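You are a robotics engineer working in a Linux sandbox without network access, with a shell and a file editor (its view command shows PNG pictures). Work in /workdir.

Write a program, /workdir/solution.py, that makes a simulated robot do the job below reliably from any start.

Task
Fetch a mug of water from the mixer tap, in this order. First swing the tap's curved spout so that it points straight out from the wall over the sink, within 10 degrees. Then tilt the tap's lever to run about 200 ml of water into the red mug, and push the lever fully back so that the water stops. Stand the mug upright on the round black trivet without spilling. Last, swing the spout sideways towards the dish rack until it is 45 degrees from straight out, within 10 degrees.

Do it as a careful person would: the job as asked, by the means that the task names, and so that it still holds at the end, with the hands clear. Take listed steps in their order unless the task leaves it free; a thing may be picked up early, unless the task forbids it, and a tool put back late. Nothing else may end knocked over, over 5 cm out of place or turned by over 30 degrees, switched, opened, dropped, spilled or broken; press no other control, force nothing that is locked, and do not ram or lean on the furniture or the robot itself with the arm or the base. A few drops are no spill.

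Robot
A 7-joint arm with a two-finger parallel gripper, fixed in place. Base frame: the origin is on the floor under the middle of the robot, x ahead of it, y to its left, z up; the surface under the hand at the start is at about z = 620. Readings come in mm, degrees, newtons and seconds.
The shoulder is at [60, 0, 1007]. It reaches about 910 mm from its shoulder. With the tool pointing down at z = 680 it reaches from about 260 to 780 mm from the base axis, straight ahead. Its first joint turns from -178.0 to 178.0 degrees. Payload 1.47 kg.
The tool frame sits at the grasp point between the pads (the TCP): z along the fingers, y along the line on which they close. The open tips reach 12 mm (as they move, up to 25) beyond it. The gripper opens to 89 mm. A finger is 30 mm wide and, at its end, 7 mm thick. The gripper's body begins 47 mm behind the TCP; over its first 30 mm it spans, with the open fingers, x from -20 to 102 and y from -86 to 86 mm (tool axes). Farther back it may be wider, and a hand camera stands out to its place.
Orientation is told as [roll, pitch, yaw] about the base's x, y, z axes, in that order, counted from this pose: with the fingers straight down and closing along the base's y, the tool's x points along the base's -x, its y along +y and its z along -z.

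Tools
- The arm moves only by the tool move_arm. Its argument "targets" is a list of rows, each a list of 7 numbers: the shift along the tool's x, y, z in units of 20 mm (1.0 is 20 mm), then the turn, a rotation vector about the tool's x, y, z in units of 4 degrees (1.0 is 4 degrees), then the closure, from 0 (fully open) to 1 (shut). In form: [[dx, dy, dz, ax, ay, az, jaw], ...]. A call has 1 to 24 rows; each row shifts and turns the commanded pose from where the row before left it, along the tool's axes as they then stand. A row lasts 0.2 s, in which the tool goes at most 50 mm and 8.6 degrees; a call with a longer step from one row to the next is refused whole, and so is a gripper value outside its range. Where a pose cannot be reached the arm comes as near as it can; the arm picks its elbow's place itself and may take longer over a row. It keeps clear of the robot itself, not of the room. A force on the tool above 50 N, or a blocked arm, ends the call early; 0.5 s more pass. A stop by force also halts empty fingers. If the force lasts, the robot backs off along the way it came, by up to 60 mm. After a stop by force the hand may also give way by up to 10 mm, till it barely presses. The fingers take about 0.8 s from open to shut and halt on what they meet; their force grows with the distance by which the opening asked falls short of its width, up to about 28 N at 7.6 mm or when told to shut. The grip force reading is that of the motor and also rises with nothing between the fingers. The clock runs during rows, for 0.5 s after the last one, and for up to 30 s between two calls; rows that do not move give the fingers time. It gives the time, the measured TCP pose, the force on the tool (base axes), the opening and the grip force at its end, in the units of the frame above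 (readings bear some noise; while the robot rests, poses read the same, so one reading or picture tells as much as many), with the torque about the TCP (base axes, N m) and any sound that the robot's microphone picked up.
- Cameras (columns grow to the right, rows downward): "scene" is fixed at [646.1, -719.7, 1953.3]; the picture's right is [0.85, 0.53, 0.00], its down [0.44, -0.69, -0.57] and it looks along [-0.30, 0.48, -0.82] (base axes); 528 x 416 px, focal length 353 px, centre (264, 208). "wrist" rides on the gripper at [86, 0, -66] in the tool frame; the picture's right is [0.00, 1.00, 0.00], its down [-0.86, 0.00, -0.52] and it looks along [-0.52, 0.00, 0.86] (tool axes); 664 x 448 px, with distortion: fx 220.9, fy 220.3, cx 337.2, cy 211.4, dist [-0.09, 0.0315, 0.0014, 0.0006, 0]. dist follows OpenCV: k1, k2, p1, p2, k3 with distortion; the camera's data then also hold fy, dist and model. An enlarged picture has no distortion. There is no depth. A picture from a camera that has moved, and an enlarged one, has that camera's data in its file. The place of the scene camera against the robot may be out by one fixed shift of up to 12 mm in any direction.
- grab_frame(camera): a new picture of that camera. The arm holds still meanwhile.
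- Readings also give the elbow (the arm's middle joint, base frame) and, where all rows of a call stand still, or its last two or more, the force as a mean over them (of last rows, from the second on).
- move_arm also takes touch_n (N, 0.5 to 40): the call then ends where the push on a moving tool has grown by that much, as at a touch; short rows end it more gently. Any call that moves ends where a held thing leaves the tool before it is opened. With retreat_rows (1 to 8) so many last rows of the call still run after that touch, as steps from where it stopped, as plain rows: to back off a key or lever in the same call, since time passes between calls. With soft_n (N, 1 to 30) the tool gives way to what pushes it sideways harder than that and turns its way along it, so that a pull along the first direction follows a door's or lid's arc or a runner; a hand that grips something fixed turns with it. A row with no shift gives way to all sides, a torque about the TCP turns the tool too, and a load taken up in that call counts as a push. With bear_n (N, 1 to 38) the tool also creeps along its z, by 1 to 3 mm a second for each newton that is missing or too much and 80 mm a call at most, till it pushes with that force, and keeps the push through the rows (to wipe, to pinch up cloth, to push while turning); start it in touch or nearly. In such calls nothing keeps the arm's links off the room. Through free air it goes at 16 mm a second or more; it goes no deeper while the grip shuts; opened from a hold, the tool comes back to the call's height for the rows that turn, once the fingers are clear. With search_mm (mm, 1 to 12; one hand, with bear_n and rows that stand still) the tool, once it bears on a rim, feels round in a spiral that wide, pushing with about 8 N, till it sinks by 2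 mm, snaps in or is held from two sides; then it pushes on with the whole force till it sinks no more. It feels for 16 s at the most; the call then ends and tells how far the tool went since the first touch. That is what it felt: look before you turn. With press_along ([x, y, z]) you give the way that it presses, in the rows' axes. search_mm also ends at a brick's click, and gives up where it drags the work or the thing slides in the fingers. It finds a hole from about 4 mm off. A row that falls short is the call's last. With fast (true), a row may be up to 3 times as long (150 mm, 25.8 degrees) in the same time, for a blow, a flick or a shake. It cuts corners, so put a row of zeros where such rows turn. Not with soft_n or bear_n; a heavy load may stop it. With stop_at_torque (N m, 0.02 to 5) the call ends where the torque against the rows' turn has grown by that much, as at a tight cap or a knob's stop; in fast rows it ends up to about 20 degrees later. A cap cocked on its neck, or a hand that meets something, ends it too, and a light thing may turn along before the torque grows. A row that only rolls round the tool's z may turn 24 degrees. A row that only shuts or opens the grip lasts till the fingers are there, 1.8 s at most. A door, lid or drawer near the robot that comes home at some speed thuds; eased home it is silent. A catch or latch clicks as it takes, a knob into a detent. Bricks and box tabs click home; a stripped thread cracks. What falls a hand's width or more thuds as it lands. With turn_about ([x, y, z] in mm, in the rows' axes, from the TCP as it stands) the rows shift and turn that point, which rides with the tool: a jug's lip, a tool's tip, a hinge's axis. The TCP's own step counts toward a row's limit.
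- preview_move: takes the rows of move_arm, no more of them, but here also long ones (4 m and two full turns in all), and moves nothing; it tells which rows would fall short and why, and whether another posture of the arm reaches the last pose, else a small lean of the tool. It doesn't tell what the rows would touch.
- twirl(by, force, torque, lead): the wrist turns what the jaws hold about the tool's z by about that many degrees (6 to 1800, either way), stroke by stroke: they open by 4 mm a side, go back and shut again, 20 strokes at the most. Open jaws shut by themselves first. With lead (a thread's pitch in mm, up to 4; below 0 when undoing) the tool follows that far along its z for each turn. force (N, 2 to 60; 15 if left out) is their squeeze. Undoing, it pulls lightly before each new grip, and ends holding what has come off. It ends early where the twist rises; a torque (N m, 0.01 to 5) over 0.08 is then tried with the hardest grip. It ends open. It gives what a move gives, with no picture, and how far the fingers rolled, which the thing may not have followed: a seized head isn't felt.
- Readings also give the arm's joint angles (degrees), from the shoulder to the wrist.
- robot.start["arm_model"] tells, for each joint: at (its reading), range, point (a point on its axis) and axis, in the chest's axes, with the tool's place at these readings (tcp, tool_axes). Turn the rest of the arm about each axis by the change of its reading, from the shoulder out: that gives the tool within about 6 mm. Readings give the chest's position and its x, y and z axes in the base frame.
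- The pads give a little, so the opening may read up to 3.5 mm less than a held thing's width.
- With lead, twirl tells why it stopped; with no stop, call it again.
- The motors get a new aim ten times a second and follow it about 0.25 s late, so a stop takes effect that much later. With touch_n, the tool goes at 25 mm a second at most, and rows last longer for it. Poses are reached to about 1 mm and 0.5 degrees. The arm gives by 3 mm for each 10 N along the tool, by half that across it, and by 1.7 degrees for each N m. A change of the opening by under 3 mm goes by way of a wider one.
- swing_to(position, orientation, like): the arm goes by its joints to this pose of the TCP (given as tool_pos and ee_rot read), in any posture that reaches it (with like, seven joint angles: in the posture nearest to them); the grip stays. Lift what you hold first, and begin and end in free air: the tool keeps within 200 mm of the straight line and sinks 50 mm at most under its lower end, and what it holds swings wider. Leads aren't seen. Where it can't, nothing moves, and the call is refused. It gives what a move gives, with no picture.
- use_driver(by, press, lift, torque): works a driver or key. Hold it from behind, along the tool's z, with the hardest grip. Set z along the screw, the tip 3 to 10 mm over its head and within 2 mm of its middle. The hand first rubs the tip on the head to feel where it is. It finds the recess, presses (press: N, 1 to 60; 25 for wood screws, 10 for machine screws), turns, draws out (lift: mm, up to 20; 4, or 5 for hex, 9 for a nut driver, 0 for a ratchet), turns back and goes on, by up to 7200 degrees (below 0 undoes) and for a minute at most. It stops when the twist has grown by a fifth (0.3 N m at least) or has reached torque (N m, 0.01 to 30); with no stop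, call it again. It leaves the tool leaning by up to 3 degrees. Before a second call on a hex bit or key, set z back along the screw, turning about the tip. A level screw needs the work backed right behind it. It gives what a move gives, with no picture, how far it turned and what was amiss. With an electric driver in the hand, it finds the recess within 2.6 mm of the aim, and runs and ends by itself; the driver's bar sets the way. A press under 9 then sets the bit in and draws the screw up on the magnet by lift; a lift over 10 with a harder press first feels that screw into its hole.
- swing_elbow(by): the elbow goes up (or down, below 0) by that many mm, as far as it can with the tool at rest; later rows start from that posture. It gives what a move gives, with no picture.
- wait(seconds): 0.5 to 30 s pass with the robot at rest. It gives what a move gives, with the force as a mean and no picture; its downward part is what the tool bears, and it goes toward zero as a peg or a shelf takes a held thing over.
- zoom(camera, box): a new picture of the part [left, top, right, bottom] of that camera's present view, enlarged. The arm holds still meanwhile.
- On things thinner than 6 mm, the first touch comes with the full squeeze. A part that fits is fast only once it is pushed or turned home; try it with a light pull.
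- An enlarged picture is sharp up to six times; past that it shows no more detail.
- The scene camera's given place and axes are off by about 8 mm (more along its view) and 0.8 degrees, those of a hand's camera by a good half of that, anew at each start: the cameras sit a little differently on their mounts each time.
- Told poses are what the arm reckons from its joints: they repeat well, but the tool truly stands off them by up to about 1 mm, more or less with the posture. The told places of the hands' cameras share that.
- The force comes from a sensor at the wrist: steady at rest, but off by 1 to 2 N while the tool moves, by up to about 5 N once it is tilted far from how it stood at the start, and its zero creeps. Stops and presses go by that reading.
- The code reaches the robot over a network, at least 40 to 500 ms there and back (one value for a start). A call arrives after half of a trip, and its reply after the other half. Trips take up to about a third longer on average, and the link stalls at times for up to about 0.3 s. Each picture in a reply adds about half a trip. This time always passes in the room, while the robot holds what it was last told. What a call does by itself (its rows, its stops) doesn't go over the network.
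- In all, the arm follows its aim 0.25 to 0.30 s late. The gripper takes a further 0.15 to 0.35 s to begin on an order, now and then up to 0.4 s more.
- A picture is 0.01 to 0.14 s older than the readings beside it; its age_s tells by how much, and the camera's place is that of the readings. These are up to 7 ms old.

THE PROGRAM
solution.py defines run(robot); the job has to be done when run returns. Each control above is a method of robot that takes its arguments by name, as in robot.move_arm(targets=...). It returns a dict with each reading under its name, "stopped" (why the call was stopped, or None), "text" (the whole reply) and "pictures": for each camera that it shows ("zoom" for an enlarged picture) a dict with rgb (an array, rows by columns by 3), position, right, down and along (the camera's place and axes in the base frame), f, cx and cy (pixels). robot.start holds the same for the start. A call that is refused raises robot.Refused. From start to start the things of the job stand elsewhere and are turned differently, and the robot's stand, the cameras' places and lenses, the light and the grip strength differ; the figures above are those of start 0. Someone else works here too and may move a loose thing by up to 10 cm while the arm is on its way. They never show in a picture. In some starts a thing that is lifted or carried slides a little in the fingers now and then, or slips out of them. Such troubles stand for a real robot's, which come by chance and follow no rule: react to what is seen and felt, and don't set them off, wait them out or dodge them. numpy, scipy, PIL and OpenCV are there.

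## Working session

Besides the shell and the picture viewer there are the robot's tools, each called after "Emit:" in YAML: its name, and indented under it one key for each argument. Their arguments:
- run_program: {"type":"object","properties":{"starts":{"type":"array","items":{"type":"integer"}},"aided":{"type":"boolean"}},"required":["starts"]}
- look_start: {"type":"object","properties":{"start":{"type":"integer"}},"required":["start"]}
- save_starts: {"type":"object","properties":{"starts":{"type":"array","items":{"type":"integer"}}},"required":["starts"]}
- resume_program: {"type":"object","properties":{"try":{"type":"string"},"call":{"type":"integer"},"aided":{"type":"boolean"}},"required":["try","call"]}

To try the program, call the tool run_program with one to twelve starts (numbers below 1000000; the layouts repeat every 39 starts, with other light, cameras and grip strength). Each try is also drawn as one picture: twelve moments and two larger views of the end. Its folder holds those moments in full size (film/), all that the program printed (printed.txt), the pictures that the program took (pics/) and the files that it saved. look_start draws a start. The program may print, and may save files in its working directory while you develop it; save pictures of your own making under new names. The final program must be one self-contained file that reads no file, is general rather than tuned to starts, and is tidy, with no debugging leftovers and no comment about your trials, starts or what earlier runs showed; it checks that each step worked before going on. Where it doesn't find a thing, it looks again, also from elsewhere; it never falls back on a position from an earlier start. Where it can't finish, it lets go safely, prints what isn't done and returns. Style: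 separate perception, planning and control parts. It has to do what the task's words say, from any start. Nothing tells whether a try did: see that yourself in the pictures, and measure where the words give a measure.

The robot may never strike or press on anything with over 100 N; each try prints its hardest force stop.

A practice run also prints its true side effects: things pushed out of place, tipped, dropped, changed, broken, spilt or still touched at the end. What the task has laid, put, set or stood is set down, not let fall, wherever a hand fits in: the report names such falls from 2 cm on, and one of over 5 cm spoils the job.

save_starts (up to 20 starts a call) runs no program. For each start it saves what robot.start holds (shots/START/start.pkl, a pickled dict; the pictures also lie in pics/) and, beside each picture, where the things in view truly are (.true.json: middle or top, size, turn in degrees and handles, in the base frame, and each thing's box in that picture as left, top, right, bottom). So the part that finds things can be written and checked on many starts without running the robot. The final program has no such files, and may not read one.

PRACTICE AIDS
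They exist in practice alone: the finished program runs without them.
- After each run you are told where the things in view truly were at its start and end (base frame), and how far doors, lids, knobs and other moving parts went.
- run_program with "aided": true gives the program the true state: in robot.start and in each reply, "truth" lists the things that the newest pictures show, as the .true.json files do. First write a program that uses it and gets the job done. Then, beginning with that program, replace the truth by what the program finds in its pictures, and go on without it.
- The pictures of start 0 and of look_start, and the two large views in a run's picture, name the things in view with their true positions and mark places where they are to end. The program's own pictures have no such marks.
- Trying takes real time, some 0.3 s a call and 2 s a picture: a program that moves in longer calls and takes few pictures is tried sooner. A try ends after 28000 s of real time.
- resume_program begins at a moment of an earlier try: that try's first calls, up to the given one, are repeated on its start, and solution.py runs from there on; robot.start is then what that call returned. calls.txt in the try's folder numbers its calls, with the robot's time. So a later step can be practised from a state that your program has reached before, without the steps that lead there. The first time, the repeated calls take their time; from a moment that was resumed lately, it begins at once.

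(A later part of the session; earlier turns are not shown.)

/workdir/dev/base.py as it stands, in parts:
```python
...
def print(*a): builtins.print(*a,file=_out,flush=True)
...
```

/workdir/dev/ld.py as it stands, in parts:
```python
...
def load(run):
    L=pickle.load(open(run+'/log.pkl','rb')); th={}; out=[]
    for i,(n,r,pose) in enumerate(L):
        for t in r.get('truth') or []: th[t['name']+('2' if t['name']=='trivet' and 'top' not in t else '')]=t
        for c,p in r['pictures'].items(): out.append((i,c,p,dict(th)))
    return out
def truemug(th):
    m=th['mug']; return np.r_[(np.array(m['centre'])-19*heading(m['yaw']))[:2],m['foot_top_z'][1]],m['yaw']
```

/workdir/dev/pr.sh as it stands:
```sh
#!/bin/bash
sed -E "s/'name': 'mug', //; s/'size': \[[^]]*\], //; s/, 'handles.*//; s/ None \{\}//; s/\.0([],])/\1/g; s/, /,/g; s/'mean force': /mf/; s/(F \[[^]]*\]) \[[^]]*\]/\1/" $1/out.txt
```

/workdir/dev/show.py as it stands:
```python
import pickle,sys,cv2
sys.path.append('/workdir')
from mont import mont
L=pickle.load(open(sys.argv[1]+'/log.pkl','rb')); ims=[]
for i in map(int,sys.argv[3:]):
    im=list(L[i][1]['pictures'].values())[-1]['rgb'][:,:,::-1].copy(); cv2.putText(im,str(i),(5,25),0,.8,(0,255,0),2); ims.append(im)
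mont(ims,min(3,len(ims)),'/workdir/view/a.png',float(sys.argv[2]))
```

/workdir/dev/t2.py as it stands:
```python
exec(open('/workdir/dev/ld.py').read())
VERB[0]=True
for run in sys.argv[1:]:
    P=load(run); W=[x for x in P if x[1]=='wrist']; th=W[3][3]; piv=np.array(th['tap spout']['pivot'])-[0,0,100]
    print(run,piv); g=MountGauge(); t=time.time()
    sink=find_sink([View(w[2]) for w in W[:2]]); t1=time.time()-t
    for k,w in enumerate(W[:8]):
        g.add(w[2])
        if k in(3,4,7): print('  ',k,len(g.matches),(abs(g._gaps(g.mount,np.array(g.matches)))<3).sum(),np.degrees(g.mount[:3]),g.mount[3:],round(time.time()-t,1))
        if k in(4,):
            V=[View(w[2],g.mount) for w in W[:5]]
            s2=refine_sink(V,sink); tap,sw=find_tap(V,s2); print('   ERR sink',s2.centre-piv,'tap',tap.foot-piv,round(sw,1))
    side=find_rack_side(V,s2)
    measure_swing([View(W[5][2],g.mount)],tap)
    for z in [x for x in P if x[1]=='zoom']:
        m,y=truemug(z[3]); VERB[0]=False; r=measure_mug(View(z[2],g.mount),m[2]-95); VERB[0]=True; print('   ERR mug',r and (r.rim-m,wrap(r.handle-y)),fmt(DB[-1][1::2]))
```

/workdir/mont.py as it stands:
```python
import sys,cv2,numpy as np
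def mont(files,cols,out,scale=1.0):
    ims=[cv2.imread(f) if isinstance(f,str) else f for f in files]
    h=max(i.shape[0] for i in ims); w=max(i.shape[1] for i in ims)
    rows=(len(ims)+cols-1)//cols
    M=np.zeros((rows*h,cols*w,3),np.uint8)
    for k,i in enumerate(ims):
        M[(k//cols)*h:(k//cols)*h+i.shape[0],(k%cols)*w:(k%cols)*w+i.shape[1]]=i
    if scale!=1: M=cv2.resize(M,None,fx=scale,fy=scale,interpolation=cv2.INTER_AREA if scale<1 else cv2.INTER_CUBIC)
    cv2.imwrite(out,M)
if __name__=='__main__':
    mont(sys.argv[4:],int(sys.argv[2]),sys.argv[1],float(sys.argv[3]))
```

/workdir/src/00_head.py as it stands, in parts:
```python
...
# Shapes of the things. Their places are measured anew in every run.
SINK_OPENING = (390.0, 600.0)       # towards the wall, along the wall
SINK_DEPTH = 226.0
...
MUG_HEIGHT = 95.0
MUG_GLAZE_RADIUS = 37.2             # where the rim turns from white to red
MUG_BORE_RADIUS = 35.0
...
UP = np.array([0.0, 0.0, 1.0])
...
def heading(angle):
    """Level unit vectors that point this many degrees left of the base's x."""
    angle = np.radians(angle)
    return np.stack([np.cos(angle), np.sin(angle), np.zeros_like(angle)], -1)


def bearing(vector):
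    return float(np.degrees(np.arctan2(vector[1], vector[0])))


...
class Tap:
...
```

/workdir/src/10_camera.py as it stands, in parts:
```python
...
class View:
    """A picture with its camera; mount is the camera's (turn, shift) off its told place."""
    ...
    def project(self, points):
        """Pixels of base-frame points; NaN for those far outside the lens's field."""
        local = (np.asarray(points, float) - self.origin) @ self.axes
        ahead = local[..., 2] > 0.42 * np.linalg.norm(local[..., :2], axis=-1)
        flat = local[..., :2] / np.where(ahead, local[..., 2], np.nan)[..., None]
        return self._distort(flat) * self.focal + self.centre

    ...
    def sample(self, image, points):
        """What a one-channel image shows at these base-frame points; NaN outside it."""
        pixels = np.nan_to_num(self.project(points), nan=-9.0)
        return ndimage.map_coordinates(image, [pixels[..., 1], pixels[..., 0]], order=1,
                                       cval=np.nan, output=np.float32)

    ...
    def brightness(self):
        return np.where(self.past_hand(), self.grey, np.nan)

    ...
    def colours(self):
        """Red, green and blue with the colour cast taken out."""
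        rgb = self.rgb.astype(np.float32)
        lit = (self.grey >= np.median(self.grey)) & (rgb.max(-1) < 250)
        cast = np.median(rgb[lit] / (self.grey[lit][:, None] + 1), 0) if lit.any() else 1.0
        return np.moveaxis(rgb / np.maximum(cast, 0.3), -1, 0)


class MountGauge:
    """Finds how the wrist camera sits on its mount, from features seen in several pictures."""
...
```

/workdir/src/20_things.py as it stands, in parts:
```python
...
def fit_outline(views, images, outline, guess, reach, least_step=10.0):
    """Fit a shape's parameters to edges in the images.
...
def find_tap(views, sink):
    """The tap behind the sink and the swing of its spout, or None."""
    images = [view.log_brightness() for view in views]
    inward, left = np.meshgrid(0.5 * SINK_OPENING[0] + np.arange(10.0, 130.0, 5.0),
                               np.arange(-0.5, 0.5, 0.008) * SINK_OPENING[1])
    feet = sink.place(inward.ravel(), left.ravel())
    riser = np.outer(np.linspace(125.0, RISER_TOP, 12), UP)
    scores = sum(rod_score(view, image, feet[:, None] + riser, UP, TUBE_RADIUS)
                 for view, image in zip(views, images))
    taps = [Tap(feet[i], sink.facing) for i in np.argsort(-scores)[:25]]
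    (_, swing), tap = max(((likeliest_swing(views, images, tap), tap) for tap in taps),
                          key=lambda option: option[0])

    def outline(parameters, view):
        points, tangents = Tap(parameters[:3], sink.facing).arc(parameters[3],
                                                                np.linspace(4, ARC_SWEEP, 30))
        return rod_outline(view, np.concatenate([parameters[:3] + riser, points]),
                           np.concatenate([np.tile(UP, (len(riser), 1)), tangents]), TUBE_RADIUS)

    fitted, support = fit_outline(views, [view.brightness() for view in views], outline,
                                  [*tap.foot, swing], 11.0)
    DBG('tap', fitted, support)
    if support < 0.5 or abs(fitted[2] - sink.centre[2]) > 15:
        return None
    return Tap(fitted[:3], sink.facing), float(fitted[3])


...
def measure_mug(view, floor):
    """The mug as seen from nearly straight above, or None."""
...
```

View /workdir/view/a.png

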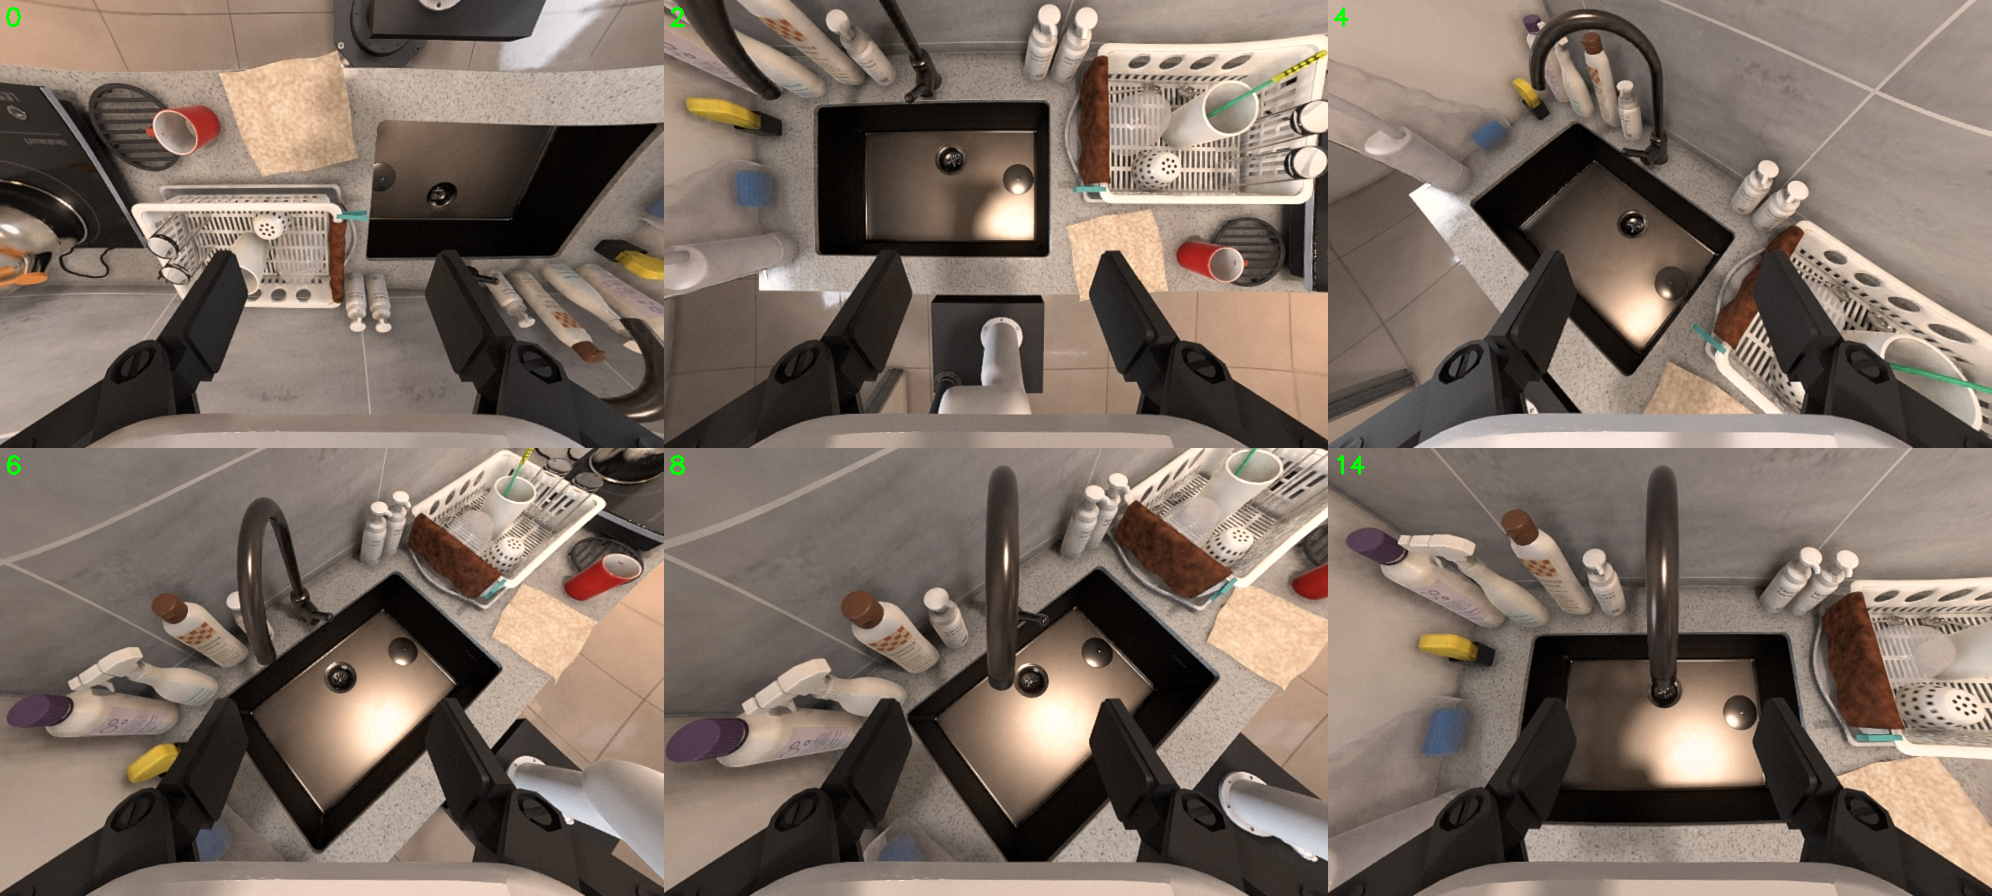

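```bash
cd /workdir && cat > dev/t3.py <<'E'
exec(open('/workdir/dev/ld.py').read())
import os
def mounts(run):
    f=run+'/mount.pkl'
    if os.path.exists(f): return pickle.load(open(f,'rb'))
    P=load(run); W=[x for x in P if x[1]=='wrist']; g=MountGauge(); M=[]
    for w in W[:8]: g.add(w[2]); M.append(g.mount)
    pickle.dump(M,open(f,'wb')); return M
RUNS=['runs/006_start0']+['runs/007_start%d'%i for i in (1,3,4,5,6)]
if __name__=='__main__':
  for run in RUNS:
    P=load(run); W=[x for x in P if x[1]=='wrist']; th=W[3][3]; piv=np.array(th['tap spout']['pivot'])-[0,0,100]
    M=mounts(run); V=[View(w[2],M[7]) for w in W[:6]]
    print(run, np.degrees(M[4][:3]),M[4][3:],np.degrees(M[7][:3]),M[7][3:])
    for SLAB in (0,3,6,10,15):
        f,s=fit_outline(V,[v.brightness() for v in V],sink_outline,[*(piv+[-249,5,0]),0,390,604],12.)
        print('   ',SLAB,f-[*piv,0,0,0],round(s,2))
E
python dev/t3.py
```

```text
runs/006_start0 [ 0.02 -0.15  0.21] [2.89 3.09 1.43] [-0.02 -0.04  0.18] [1.52 2.86 0.03]
    0 [-249.74    8.57  -17.13   -0.07  399.65  613.52] 0.91
    3 [-249.76    8.64  -14.1    -0.06  399.63  613.62] 0.91
    6 [-249.8     8.69  -11.09   -0.07  399.62  613.67] 0.91
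    10 [-249.78    8.68   -7.08   -0.07  399.62  613.66] 0.92
    15 [-249.78    8.69   -2.06   -0.07  399.62  613.64] 0.93
runs/007_start1 [0.47 0.01 0.38] [0.72 7.06 3.  ] [0.37 0.03 0.39] [0.41 5.92 2.73]
    0 [-249.64    9.14  -15.19   -0.12  398.92  612.53] 0.91
    3 [-249.63    9.14  -12.15   -0.12  398.89  612.51] 0.91
    6 [-249.61    9.16   -9.12   -0.12  398.81  612.53] 0.91
    10 [-249.57    9.16   -5.08   -0.12  398.71  612.52] 0.93
    15 [-249.54    9.16   -0.08   -0.12  398.65  612.51] 0.94
runs/007_start3 [-0.13 -0.    0.08] [-2.78 -4.7  -3.81] [-0.17 -0.04 -0.06] [-2.22 -4.74 -3.39]
    0 [-249.39    9.18  -16.18   -0.04  399.5   611.76] 0.89
    3 [-249.36    9.18  -13.2    -0.04  399.47  611.81] 0.89
    6 [-249.4     9.24  -10.16   -0.04  399.56  611.8 ] 0.89
    10 [-249.38    9.18   -6.24   -0.03  399.55  611.8 ] 0.89
    15 [-249.29    9.19   -1.24   -0.02  399.43  611.87] 0.93
runs/007_start4 [-0.33 -0.09  0.14] [0.63 4.14 8.48] [-0.35 -0.08  0.04] [0.94 4.42 8.44]
    0 [-251.67    8.56  -15.19    0.04  400.19  614.11] 0.86
    3 [-251.65    8.55  -12.2     0.05  400.14  614.07] 0.86
    6 [-251.6     8.54   -9.11    0.04  400.02  613.85] 0.87
    10 [-251.48    8.52   -5.15    0.03  399.99  613.9 ] 0.86
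    15 [-251.52    8.52   -0.29    0.06  399.96  614.3 ] 0.88
runs/007_start5 [0.14 0.18 0.36] [ 2.32 -0.01 -3.63] [0.18 0.19 0.45] [ 1.88  0.12 -4.44]
    0 [-250.18    8.46  -12.22   -0.08  397.78  611.7 ] 0.89
    3 [-250.13    8.5    -9.11   -0.08  397.6   611.55] 0.91
    6 [-250.06    8.47   -6.06   -0.08  397.43  611.45] 0.92
    10 [-250.07    8.47   -2.09   -0.08  397.49  611.46] 0.94
    15 [-250.24    8.46    2.67   -0.07  398.    611.79] 0.94
runs/007_start6 [-0.7   0.11  0.45] [-2.01 -1.16 -4.78] [-0.56  0.1   0.46] [-2.14  0.17 -5.15]
    0 [-248.77    8.74  -14.26   -0.09  397.97  612.67] 0.88
    3 [-248.77    8.74  -11.26   -0.09  397.98  612.67] 0.88
    6 [-248.69    8.74   -8.21   -0.09  397.78  612.61] 0.92
    10 [-248.56    8.72   -4.11   -0.09  397.42  612.49] 0.94
    15 [-248.81    8.74    0.68   -0.09  398.11  612.74] 0.94
```

```bash
cd /workdir && sed -i 's/SINK_OPENING = (390.0, 600.0)/SINK_OPENING = (399.0, 613.0)/; s/MUG_GLAZE_RADIUS = 37.2 /MUG_GLAZE_RADIUS = 38.0 /' src/00_head.py && python - <<'E'
s=open('/workdir/src/20_things.py').read()
s=s.replace("""    taps = [Tap(feet[i], sink.facing) for i in np.argsort(-scores)[:25]]
""","""    taps = [Tap(feet[i] + rise * UP, sink.facing)
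            for i in np.argsort(-scores)[:12] for rise in (-8, 0, 8)]
""")
open('/workdir/src/20_things.py','w').write(s)
E
time python dev/t2.py runs/006_start0 runs/007_start{1,3,4,5,6} 2>&1 | tail -90
```

```text
runs/006_start0 [726. 176. 846.]
    sink [477.22 183.82 844.84  -0.2 ] 0.92 0.86
   3 528 230 [ 0.06 -0.14  0.31] [2.65 3.2  2.95] 2.7
   4 994 494 [ 0.02 -0.15  0.21] [2.89 3.09 1.43] 3.3
    sink [476.89 184.55 843.63  -0.14] 0.93 0.87
    tap [725.72 174.02 845.89 -39.8 ] 0.81
   ERR sink [-249.11    8.55   -2.37] tap [-0.28 -1.98 -0.11] -39.8
   7 2312 966 [-0.02 -0.04  0.18] [1.52 2.86 0.03] 6.1
    rack {1: 0.12, -1: 0.73}
    swing 0.68 0.00 [-0.32] 0.78
   ERR mug (array([-0.76, -1.24, -0.12]), 1.0) 1.00 1.00 0.90
   ERR mug (array([ 0.72, -1.53, -0.11]), 0.0) 1.00 1.00 0.90
   ERR mug (array([ 0.83, -1.6 , -0.18]), 0.0) 1.00 1.00 0.91
runs/007_start1 [726. 176. 846.]
    sink [475.97 184.73 847.18  -0.01] 0.93 0.87
   3 545 276 [0.44 0.01 0.34] [0.79 6.85 2.36] 2.7
   4 1184 685 [0.47 0.01 0.38] [0.72 7.06 3.  ] 3.3
    sink [476.86 185.11 845.42  -0.16] 0.93 0.86
    tap [726.01 175.62 846.81 -39.88] 0.80
   ERR sink [-249.14    9.11   -0.58] tap [ 0.01 -0.38  0.81] -39.9
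   7 2669 1355 [0.37 0.03 0.39] [0.41 5.92 2.73] 6.2
    rack {1: 0.11, -1: 0.73}
    swing 0.66 0.00 [-0.03] 0.78
   ERR mug (array([-1.22,  0.53, -0.17]), 1.0) 1.00 1.00 0.90
   ERR mug (array([ 0.68, -0.7 ,  0.09]), 0.0) 1.00 1.00 0.89
   ERR mug (array([ 0.16, -0.65,  0.23]), 0.0) 1.00 1.00 0.90
runs/007_start3 [726.  76. 846.]
    sink [474.24  84.96 845.44  -0.19] 0.70 0.75
   3 625 273 [-0.1  -0.02  0.11] [-2.61 -4.43 -4.19] 2.4
   4 1199 631 [-0.13 -0.    0.08] [-2.78 -4.7  -3.81] 3.0
    sink [477.38  85.76 845.03  -0.19] 0.93 0.76
    tap [726.86  76.02 846.6  -39.87] 0.78
   ERR sink [-248.62    9.76   -0.97] tap [0.86 0.02 0.6 ] -39.9
   7 2503 1168 [-0.17 -0.04 -0.06] [-2.22 -4.74 -3.39] 5.6
    rack {1: 0.11, -1: 0.74}
    swing 0.71 1.50 [0.19] 0.78
   ERR mug (array([ 2.33, -0.12,  0.15]), -1.0) 1.00 1.00 0.91
   ERR mug (array([ 0.64,  1.48, -0.18]), -1.0) 0.88 1.00 0.90
   ERR mug (array([ 0.4 ,  1.55, -0.04]), -1.0) 0.92 1.00 0.91
runs/007_start4 [776. 176. 846.]
    sink [516.83 183.17 851.54  -0.64] 0.66 0.78
   3 675 370 [-0.34 -0.09  0.11] [0.67 4.13 8.23] 2.5
   4 1287 793 [-0.33 -0.09  0.14] [0.63 4.14 8.48] 2.9
    sink [525.7  184.53 846.51  -0.07] 0.89 0.91
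    tap [775.23 175.46 847.25 -40.03] 0.80
   ERR sink [-250.3     8.53    0.51] tap [-0.77 -0.54  1.25] -40.0
   7 2868 1433 [-0.35 -0.08  0.04] [0.94 4.42 8.44] 5.4
    rack {1: 0.12, -1: 0.76}
    swing 0.71 0.00 [-0.1] 0.76
   ERR mug (array([-0.18, -0.84,  0.23]), 0.0) 1.00 1.00 0.93
   ERR mug (array([0.69, 0.36, 1.13]), 0.0) 1.00 1.00 0.89
   ERR mug (array([ 1.45, -0.19,  1.22]), 0.0) 1.00 1.00 0.90
runs/007_start5 [776.  76. 846.]
    sink [524.55  83.92 849.15   0.67] 0.56 0.83
   3 786 493 [0.1  0.19 0.2 ] [ 2.09 -0.26 -3.63] 2.4
   4 1769 1249 [0.14 0.18 0.36] [ 2.32 -0.01 -3.63] 3.0
    sink [525.93  84.26 846.91  -0.02] 0.92 0.85
    tap [776.14  75.41 847.52 -39.83] 0.80
   ERR sink [-250.07    8.26    0.91] tap [ 0.14 -0.59  1.52] -39.8
   7 3398 2013 [0.18 0.19 0.45] [ 1.88  0.12 -4.44] 5.7
    rack {1: 0.11, -1: 0.72}
    swing 0.69 0.00 [-0.05] 0.78
   ERR mug (array([-0.86, -1.08,  1.51]), 0.0) 1.00 1.00 0.93
   ERR mug (array([ 0.22, -0.07,  1.89]), 0.0) 1.00 1.00 0.90
   ERR mug (array([ 0.98, -0.04,  1.41]), 0.0) 1.00 1.00 0.91
runs/007_start6 [826. 126. 846.]
    sink [583.04 134.92 841.13   0.27] 0.74 0.91
   3 649 370 [-0.63  0.04  0.52] [-1.16 -0.46 -4.94] 2.3
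   4 1352 861 [-0.7   0.11  0.45] [-2.01 -1.16 -4.78] 2.8
    sink [577.13 134.72 845.92  -0.04] 0.94 0.93
    tap [826.56 126.99 846.3  -39.85] 0.79
   ERR sink [-248.87    8.72   -0.08] tap [0.56 0.99 0.3 ] -39.8
   7 2833 1478 [-0.56  0.1   0.46] [-2.14  0.17 -5.15] 5.3
    rack {1: 0.1, -1: 0.72}
    swing 0.69 0.00 [-0.68] 0.74
   ERR mug (array([ 0.54, -0.57, -0.5 ]), 0.0) 1.00 1.00 0.93
   ERR mug (array([ 0.32,  0.93, -0.25]), 0.0) 1.00 1.00 0.91
   ERR mug (array([-0.26,  0.72,  0.01]), -1.0) 1.00 1.00 0.91
real	0m37.607s
user	0m36.661s
sys	0m4.640s
```

```bash
cd /workdir && cat > dev/t4.py <<'E'
exec(open('/workdir/dev/t3.py').read().split("if __name__")[0])
ims=[];un=[];Z=[]
for run in RUNS:
    P=load(run); M=mounts(run)
    for z in [x for x in P if x[1]=='zoom']:
        m,y=truemug(z[3]); v=View(z[2],M[7]); r=measure_mug(v,m[2]-95)
        Z.append((run,z[0],z[2],M[7],r.rim,r.handle))
        c=v.project(r.rim); 
        im=cv2.getRectSubPix(v.rgb[:,:,::-1].copy(),(480,480),(float(c[0]),float(c[1])+20)); cv2.putText(im,run[-6:]+' %d'%z[0],(5,25),0,.8,(0,255,0),2); ims.append(im)
print(v.rgb.shape,v.focal, v.origin-r.rim)
pickle.dump(Z,open('dev/zooms.pkl','wb'))
mont(ims,6,'view/a.png',0.68)
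E
python dev/t4.py
```

```text
(447, 664, 3) [425.1 425.1] [ 13.64  36.99 175.33]
```

View /workdir/view/a.png

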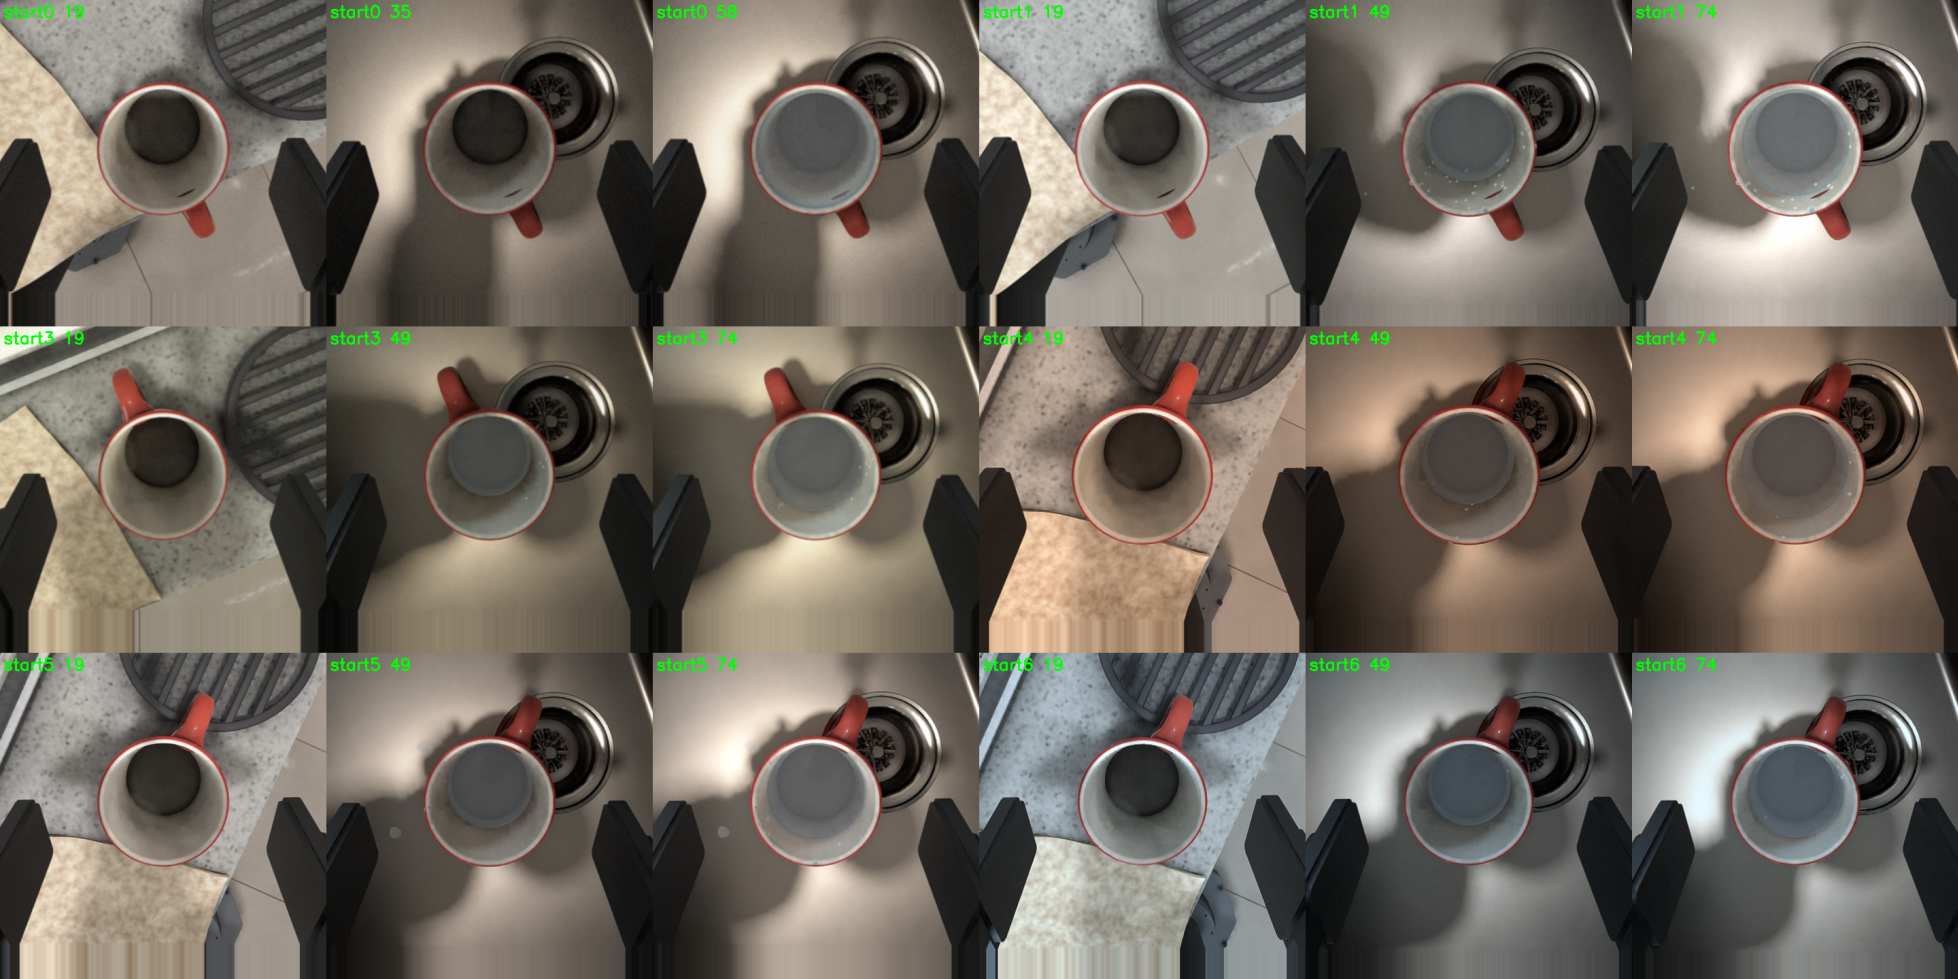

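```bash
cd /workdir && cat > dev/t5.py <<'E'
exec(open('/workdir/dev/ld.py').read())
Z=pickle.load(open('dev/zooms.pkl','rb')); ims=[]
for run,i,pic,M,rim,h in Z:
    v=View(pic,M); far=bearing(rim-v.origin)
    d=np.arange(0,100,.5); a=far+np.arange(-80,80.1,1.)
    pts=rim+35*heading(a)[None]-d[:,None,None]*UP
    R,G,B=[v.sample(c,pts) for c in v.colours()]
    L=np.log(G+5); C=np.log((B+5)/(R+5))
    def n(x): x=x-np.median(x); return np.clip(128+x,0,255).astype(np.uint8)
    dl=np.median(ndimage.gaussian_filter(L,(2,2),order=(1,0)),1); dc=np.median(ndimage.gaussian_filter(C,(3,3),order=(1,0)),1)
    pl=np.full((len(d),140,3),255,np.uint8); cv2.line(pl,(70,0),(70,200),(200,200,200))
    for x,col,s in((dl,(0,0,0),4000),(dc,(255,0,0),4000)):
        cv2.polylines(pl,[np.c_[70+s*x,np.arange(len(d))].astype(np.int32)],False,col)
    im=np.hstack([np.dstack([B,G,R]).clip(0,255).astype(np.uint8),np.dstack([n(C*600)]*3),pl]); cv2.putText(im,run[-1:]+' %d'%i,(5,15),0,.5,(0,255,0),1); ims.append(im)
    print(run,i,'chroma',d[6:][dc[6:].argmax()],round(dc[6:].max()*100,2),'dark',d[20:][dl[20:].argmin()])
mont(ims,3,'view/a.png',1.25)
E
python dev/t5.py
```

```text
runs/006_start0 19 chroma 98.0 0.07 dark 93.0
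runs/006_start0 35 chroma 82.0 0.11 dark 92.5
runs/006_start0 58 chroma 68.5 0.17 dark 26.0
runs/007_start1 19 chroma 97.0 0.2 dark 93.5
runs/007_start1 49 chroma 57.5 1.22 dark 85.0
runs/007_start1 74 chroma 20.5 1.37 dark 21.5
runs/007_start3 19 chroma 98.0 0.13 dark 91.5
runs/007_start3 49 chroma 66.5 2.03 dark 35.0
runs/007_start3 74 chroma 36.5 1.15 dark 30.5
runs/007_start4 19 chroma 98.0 0.33 dark 95.0
runs/007_start4 49 chroma 57.5 2.09 dark 84.0
runs/007_start4 74 chroma 25.5 1.21 dark 26.5
runs/007_start5 19 chroma 98.0 0.25 dark 95.0
runs/007_start5 49 chroma 61.5 1.87 dark 85.5
runs/007_start5 74 chroma 32.5 1.42 dark 34.0
runs/007_start6 19 chroma 96.0 0.18 dark 95.0
runs/007_start6 49 chroma 65.5 1.5 dark 86.5
runs/007_start6 74 chroma 39.5 1.34 dark 34.5
```

View /workdir/view/a.png

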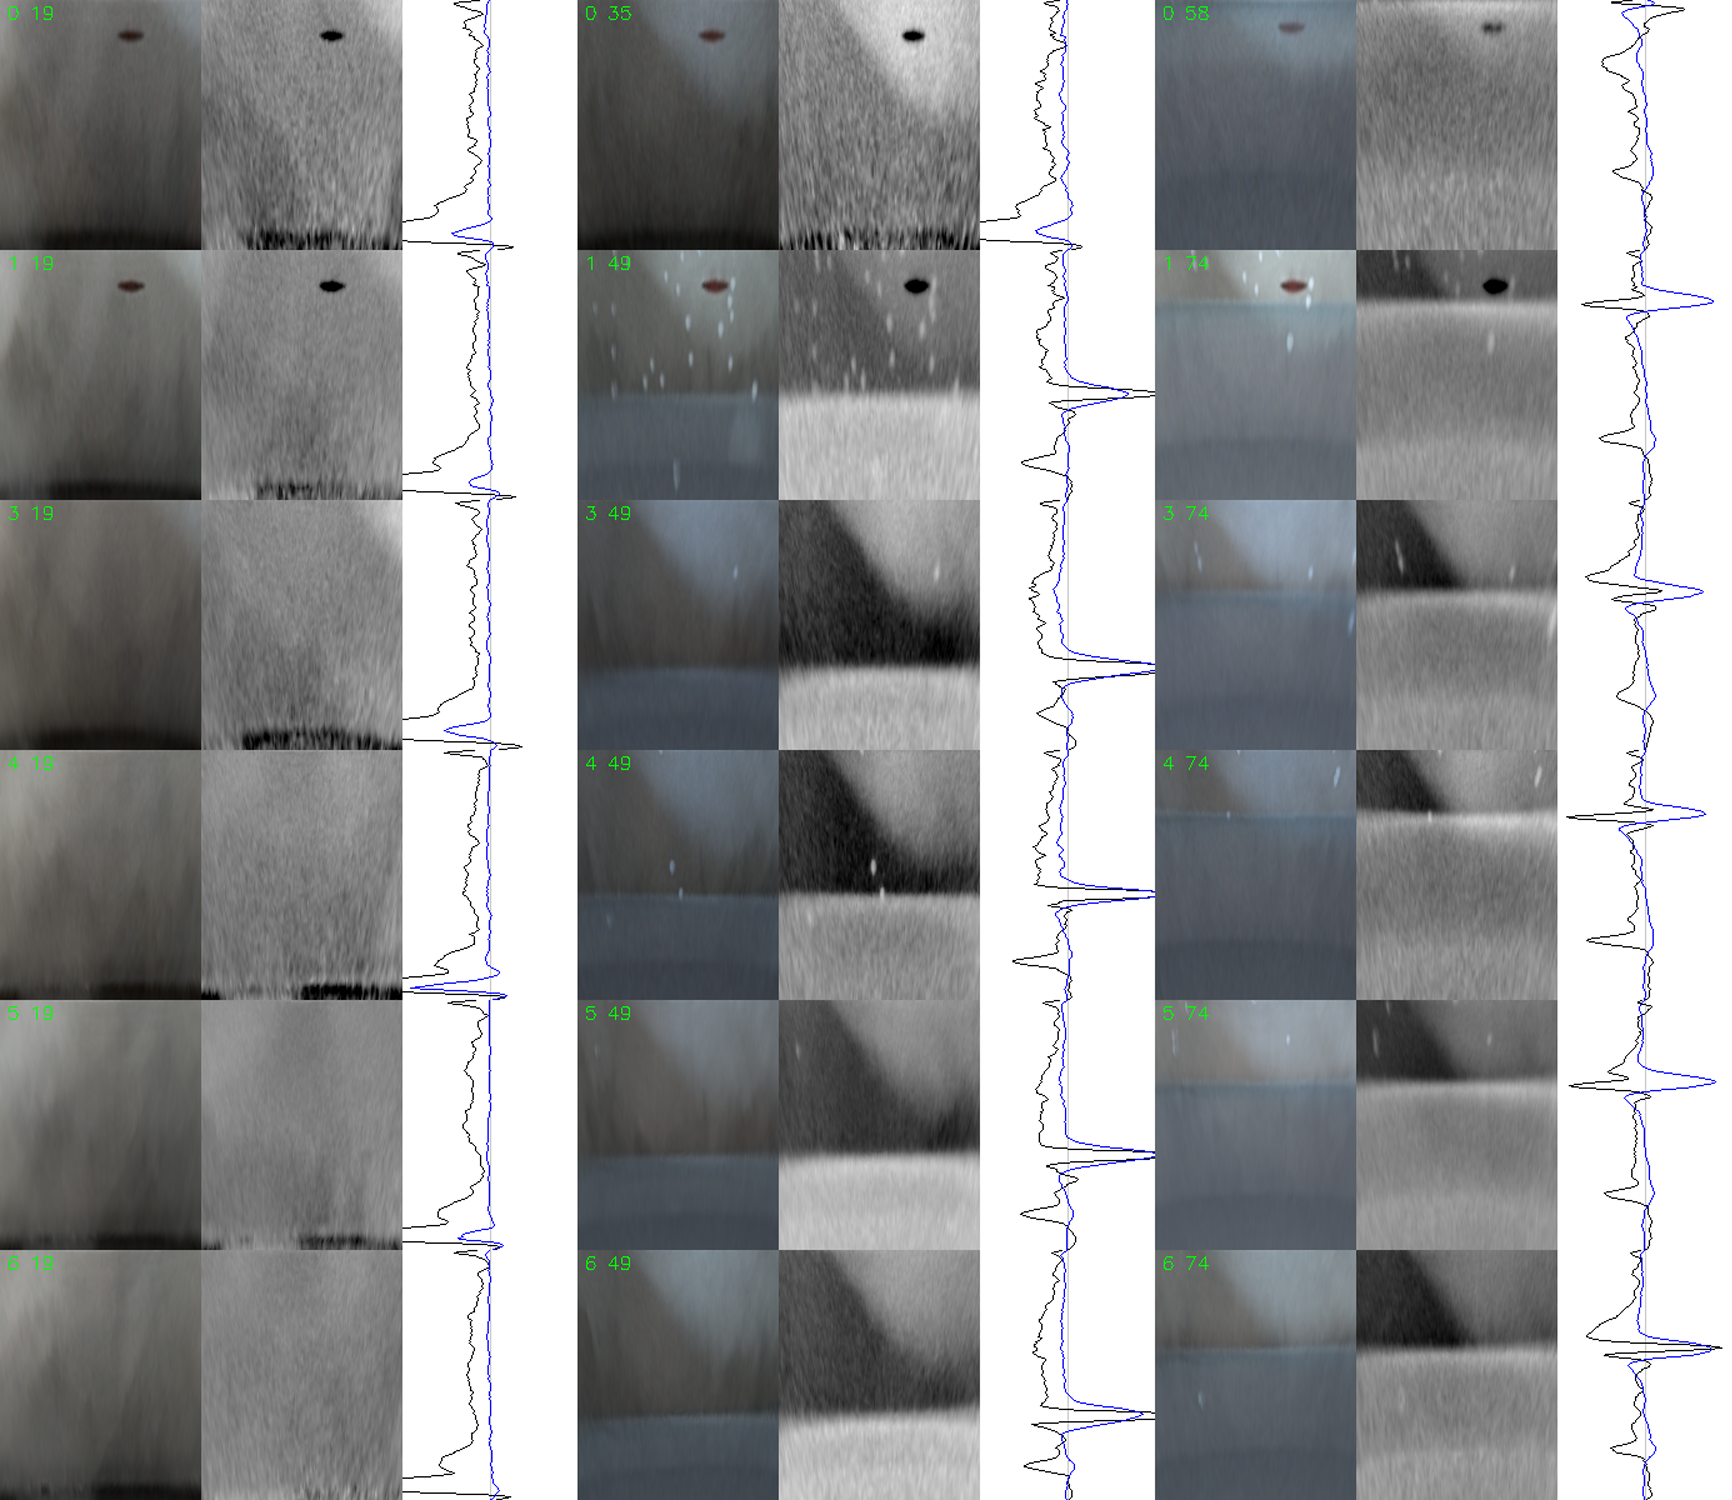

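```bash
cd /workdir && for i in 1 3 4 5 6; do grep POUR runs/007_start$i/printed.txt; dev/pr.sh runs/007_start$i | grep -E "^[0-9]+ (seat|open|close|relax) " -A0 | cut -c1-95; done; cat runs/007_start1/printed.txt | tail -30
```

```text
POUR 7.8 8.52 8.43 0.00 dt 4.90 ml 143 2.82
POUR 11.2 11.56 11.47 -0.09 dt 3.10 ml 122 4.22
40 seat 83.6 [627,176,966.4] F [-6,-2.3,-0.6] el [194,-118,1245] w 17.8 28.1 q [123,-32,-113,11
41 open 85.2 [617.5,175.8,957.6] F [-3.8,-2.2,1.3] el [190,-132,1240] w 17.8 28.0 q [119,-34,-1
--
43 close 90.1 [627,176,966.4] F [-12.2,-4,-1.5] el [195,-116,1246] w 17.8 27.8 q [124,-32,-114,
44 relax 91.2 [626.9,176,966.4] F [-5.7,-2.3,1.1] el [194,-117,1245] w 17.8 27.7 q [123,-32,-11
--
65 seat 138.9 [626.6,176,967] F [-11.3,-4,0.1] el [193,-92,1257] w 17.8 27.4 q [129,-26,-122,11
66 open 141.2 [614.1,176,954.5] F [-3.6,-2.3,1.4] el [186,-100,1257] w 17.8 28.4 q [125,-27,-11
--
68 close 144.3 [626.7,175.9,967.1] F [-12.8,-4.9,-1.9] el [193,-92,1257] w 17.8 27.9 q [129,-26
69 relax 145.5 [626.6,175.9,967.1] F [-7.2,-3.6,1.4] el [192,-93,1257] w 17.8 27.7 q [129,-26,-
POUR 8.8 9.24 9.24 -0.06 dt 3.00 ml 39 3.45
POUR 13.9 14.75 14.75 -0.23 dt 2.40 ml 166 3.83
40 seat 69.8 [626.5,75.6,966.9] F [-6.9,-0.2,-2] el [198,-14,1270] w 17.8 27.8 q [0,18,-14,114,
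41 open 71.1 [616.1,75.5,957.3] F [-2.6,0,0.1] el [192,-15,1274] w 17.8 27.9 q [-1,16,-13,119,8
--
43 close 74.1 [626.7,75.5,966.8] F [-12.1,-1,-2] el [199,-14,1270] w 17.8 28.0 q [-1,18,-14,114
44 relax 75.0 [626.6,75.5,966.7] F [-5.6,-0.6,-0.4] el [199,-14,1270] w 17.8 28.2 q [-1,18,-14,
--
65 seat 115.0 [626.4,76.4,966.8] F [-8.6,-0.6,-1.1] el [199,-16,1270] w 17.8 27.7 q [-2,18,-12,
66 open 116.3 [610.6,76.3,950.7] F [-2.4,0.1,-0.2] el [191,-19,1273] w 17.8 27.8 q [-4,16,-11,1
--
68 close 118.7 [626.7,76.6,967] F [-12.2,-1.4,-1.7] el [199,-17,1269] w 17.8 28.0 q [-3,18,-12,
69 relax 119.6 [626.6,76.6,966.9] F [-2.7,-1.1,-0.5] el [198,-17,1270] w 17.8 27.9 q [-3,18,-11
POUR 9.0 9.32 9.42 -0.08 dt 4.40 ml 124 3.08
POUR 7.1 7.31 7.31 -0.05 dt 5.60 ml 114 4.3
40 seat 80.6 [677.3,175.5,966.5] F [-7.8,-1,-2.9] el [227,-6,1253] w 17.9 27.5 q [-3,24,4,105,8
41 open 82.1 [666.8,175.9,957] F [-1.9,0.6,0.2] el [220,-7,1258] w 17.9 28.1 q [-4,22,5,111,92,
--
43 close 86.5 [677.3,175.5,966.7] F [-9.5,-1.9,-3.2] el [227,-6,1253] w 18.5 28.1 q [-3,24,4,10
44 relax 87.6 [677.1,175.5,966.7] F [-3.4,-1,0.2] el [227,-6,1254] w 17.9 27.3 q [-3,24,4,105,8
--
65 seat 132.9 [676.8,176.8,967] F [-8.2,-0.8,-2.1] el [227,-8,1253] w 17.9 28.5 q [-4,24,5,105,
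66 open 134.4 [668.4,176.6,959.6] F [-3.4,-0.2,0.2] el [221,-9,1257] w 17.9 27.4 q [-5,23,6,110
--
68 close 140.0 [676.9,176.8,967] F [-10.5,-1,-2.4] el [227,-8,1253] w 17.9 27.7 q [-4,24,5,105,
69 relax 141.1 [676.8,176.8,967] F [-6.3,-0.6,0.3] el [227,-8,1253] w 17.9 28.2 q [-4,24,5,105,
POUR 11.0 11.51 11.61 -0.14 dt 2.90 ml 97 3.06
POUR 8.7 9.25 9.43 -0.13 dt 4.00 ml 110 4.01
40 seat 72.2 [676.9,76.8,966.6] F [-11,-1,0.5] el [224,-72,1245] w 18.0 23.7 q [-30,27,22,103,7
41 open 73.5 [664.2,76.5,954.5] F [-4.3,0.4,2.1] el [215,-75,1250] w 18.0 24.0 q [-33,26,24,110
--
43 close 76.4 [677.1,76.4,966.7] F [-13.7,-1.3,-0.1] el [225,-72,1244] w 18.4 23.5 q [-30,28,22
44 relax 77.3 [676.9,76.4,966.7] F [-6.9,0.1,1.7] el [224,-72,1245] w 18.0 23.6 q [-30,28,22,10
--
65 seat 119.1 [676.9,76.3,966.6] F [-14,-2.3,1.3] el [224,-74,1244] w 18.0 24.3 q [-31,28,24,10
66 open 120.3 [666.6,76,957] F [-6,-1.2,2] el [216,-76,1249] w 18.0 23.9 q [-34,26,25,108,76,61
--
68 close 124.3 [677,76.2,966.8] F [-14.7,-2.1,1] el [224,-74,1244] w 18.0 24.1 q [-31,28,24,102
69 relax 125.2 [676.9,76.2,966.7] F [-9.6,-1.5,1.9] el [224,-74,1244] w 18.0 24.2 q [-31,28,24,
POUR 11.6 12.31 12.26 0.24 dt 2.30 ml 62 3.17
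POUR 11.8 12.47 12.33 -0.06 dt 2.60 ml 121 3.78
40 seat 66.8 [727.7,126.5,966.5] F [-4.2,-0.5,-2.4] el [260,-66,1217] w 18.1 28.0 q [-25,36,26,
41 open 68.2 [714.4,126.5,953.5] F [2,1.5,-0.6] el [250,-78,1223] w 18.1 27.7 q [-30,35,31,100,
--
43 close 70.5 [727.4,126.5,966.3] F [-9.9,-1.7,-1.1] el [261,-69,1216] w 18.1 28.1 q [-26,36,27
44 relax 71.3 [727.3,126.5,966.3] F [-2.1,-1,-0.9] el [260,-70,1216] w 18.1 28.3 q [-26,36,27,9
--
65 seat 111.2 [727,126.7,967] F [-5.4,-0.5,-2.4] el [259,-76,1215] w 18.1 28.5 q [-28,37,30,92,
66 open 112.4 [713.5,126.4,953.6] F [0.3,0.9,-0.6] el [249,-85,1221] w 18.1 28.2 q [-33,35,35,1
--
68 close 115.0 [727.2,126.5,966.9] F [-10.3,-1.3,-1.3] el [260,-75,1214] w 18.1 28.1 q [-28,37,
69 relax 115.8 [727.1,126.5,966.9] F [-3.3,0.2,-0.9] el [259,-76,1215] w 18.1 28.0 q [-28,37,30
POUR 7.8 8.52 8.43 0.00 dt 4.90 ml 143 2.82
POUR 11.2 11.56 11.47 -0.09 dt 3.10 ml 122 4.22
```

```bash
cd /workdir && python dev/show.py runs/007_start4 1.0 16 35 37 85 87 92
```

```text
(no output)
```

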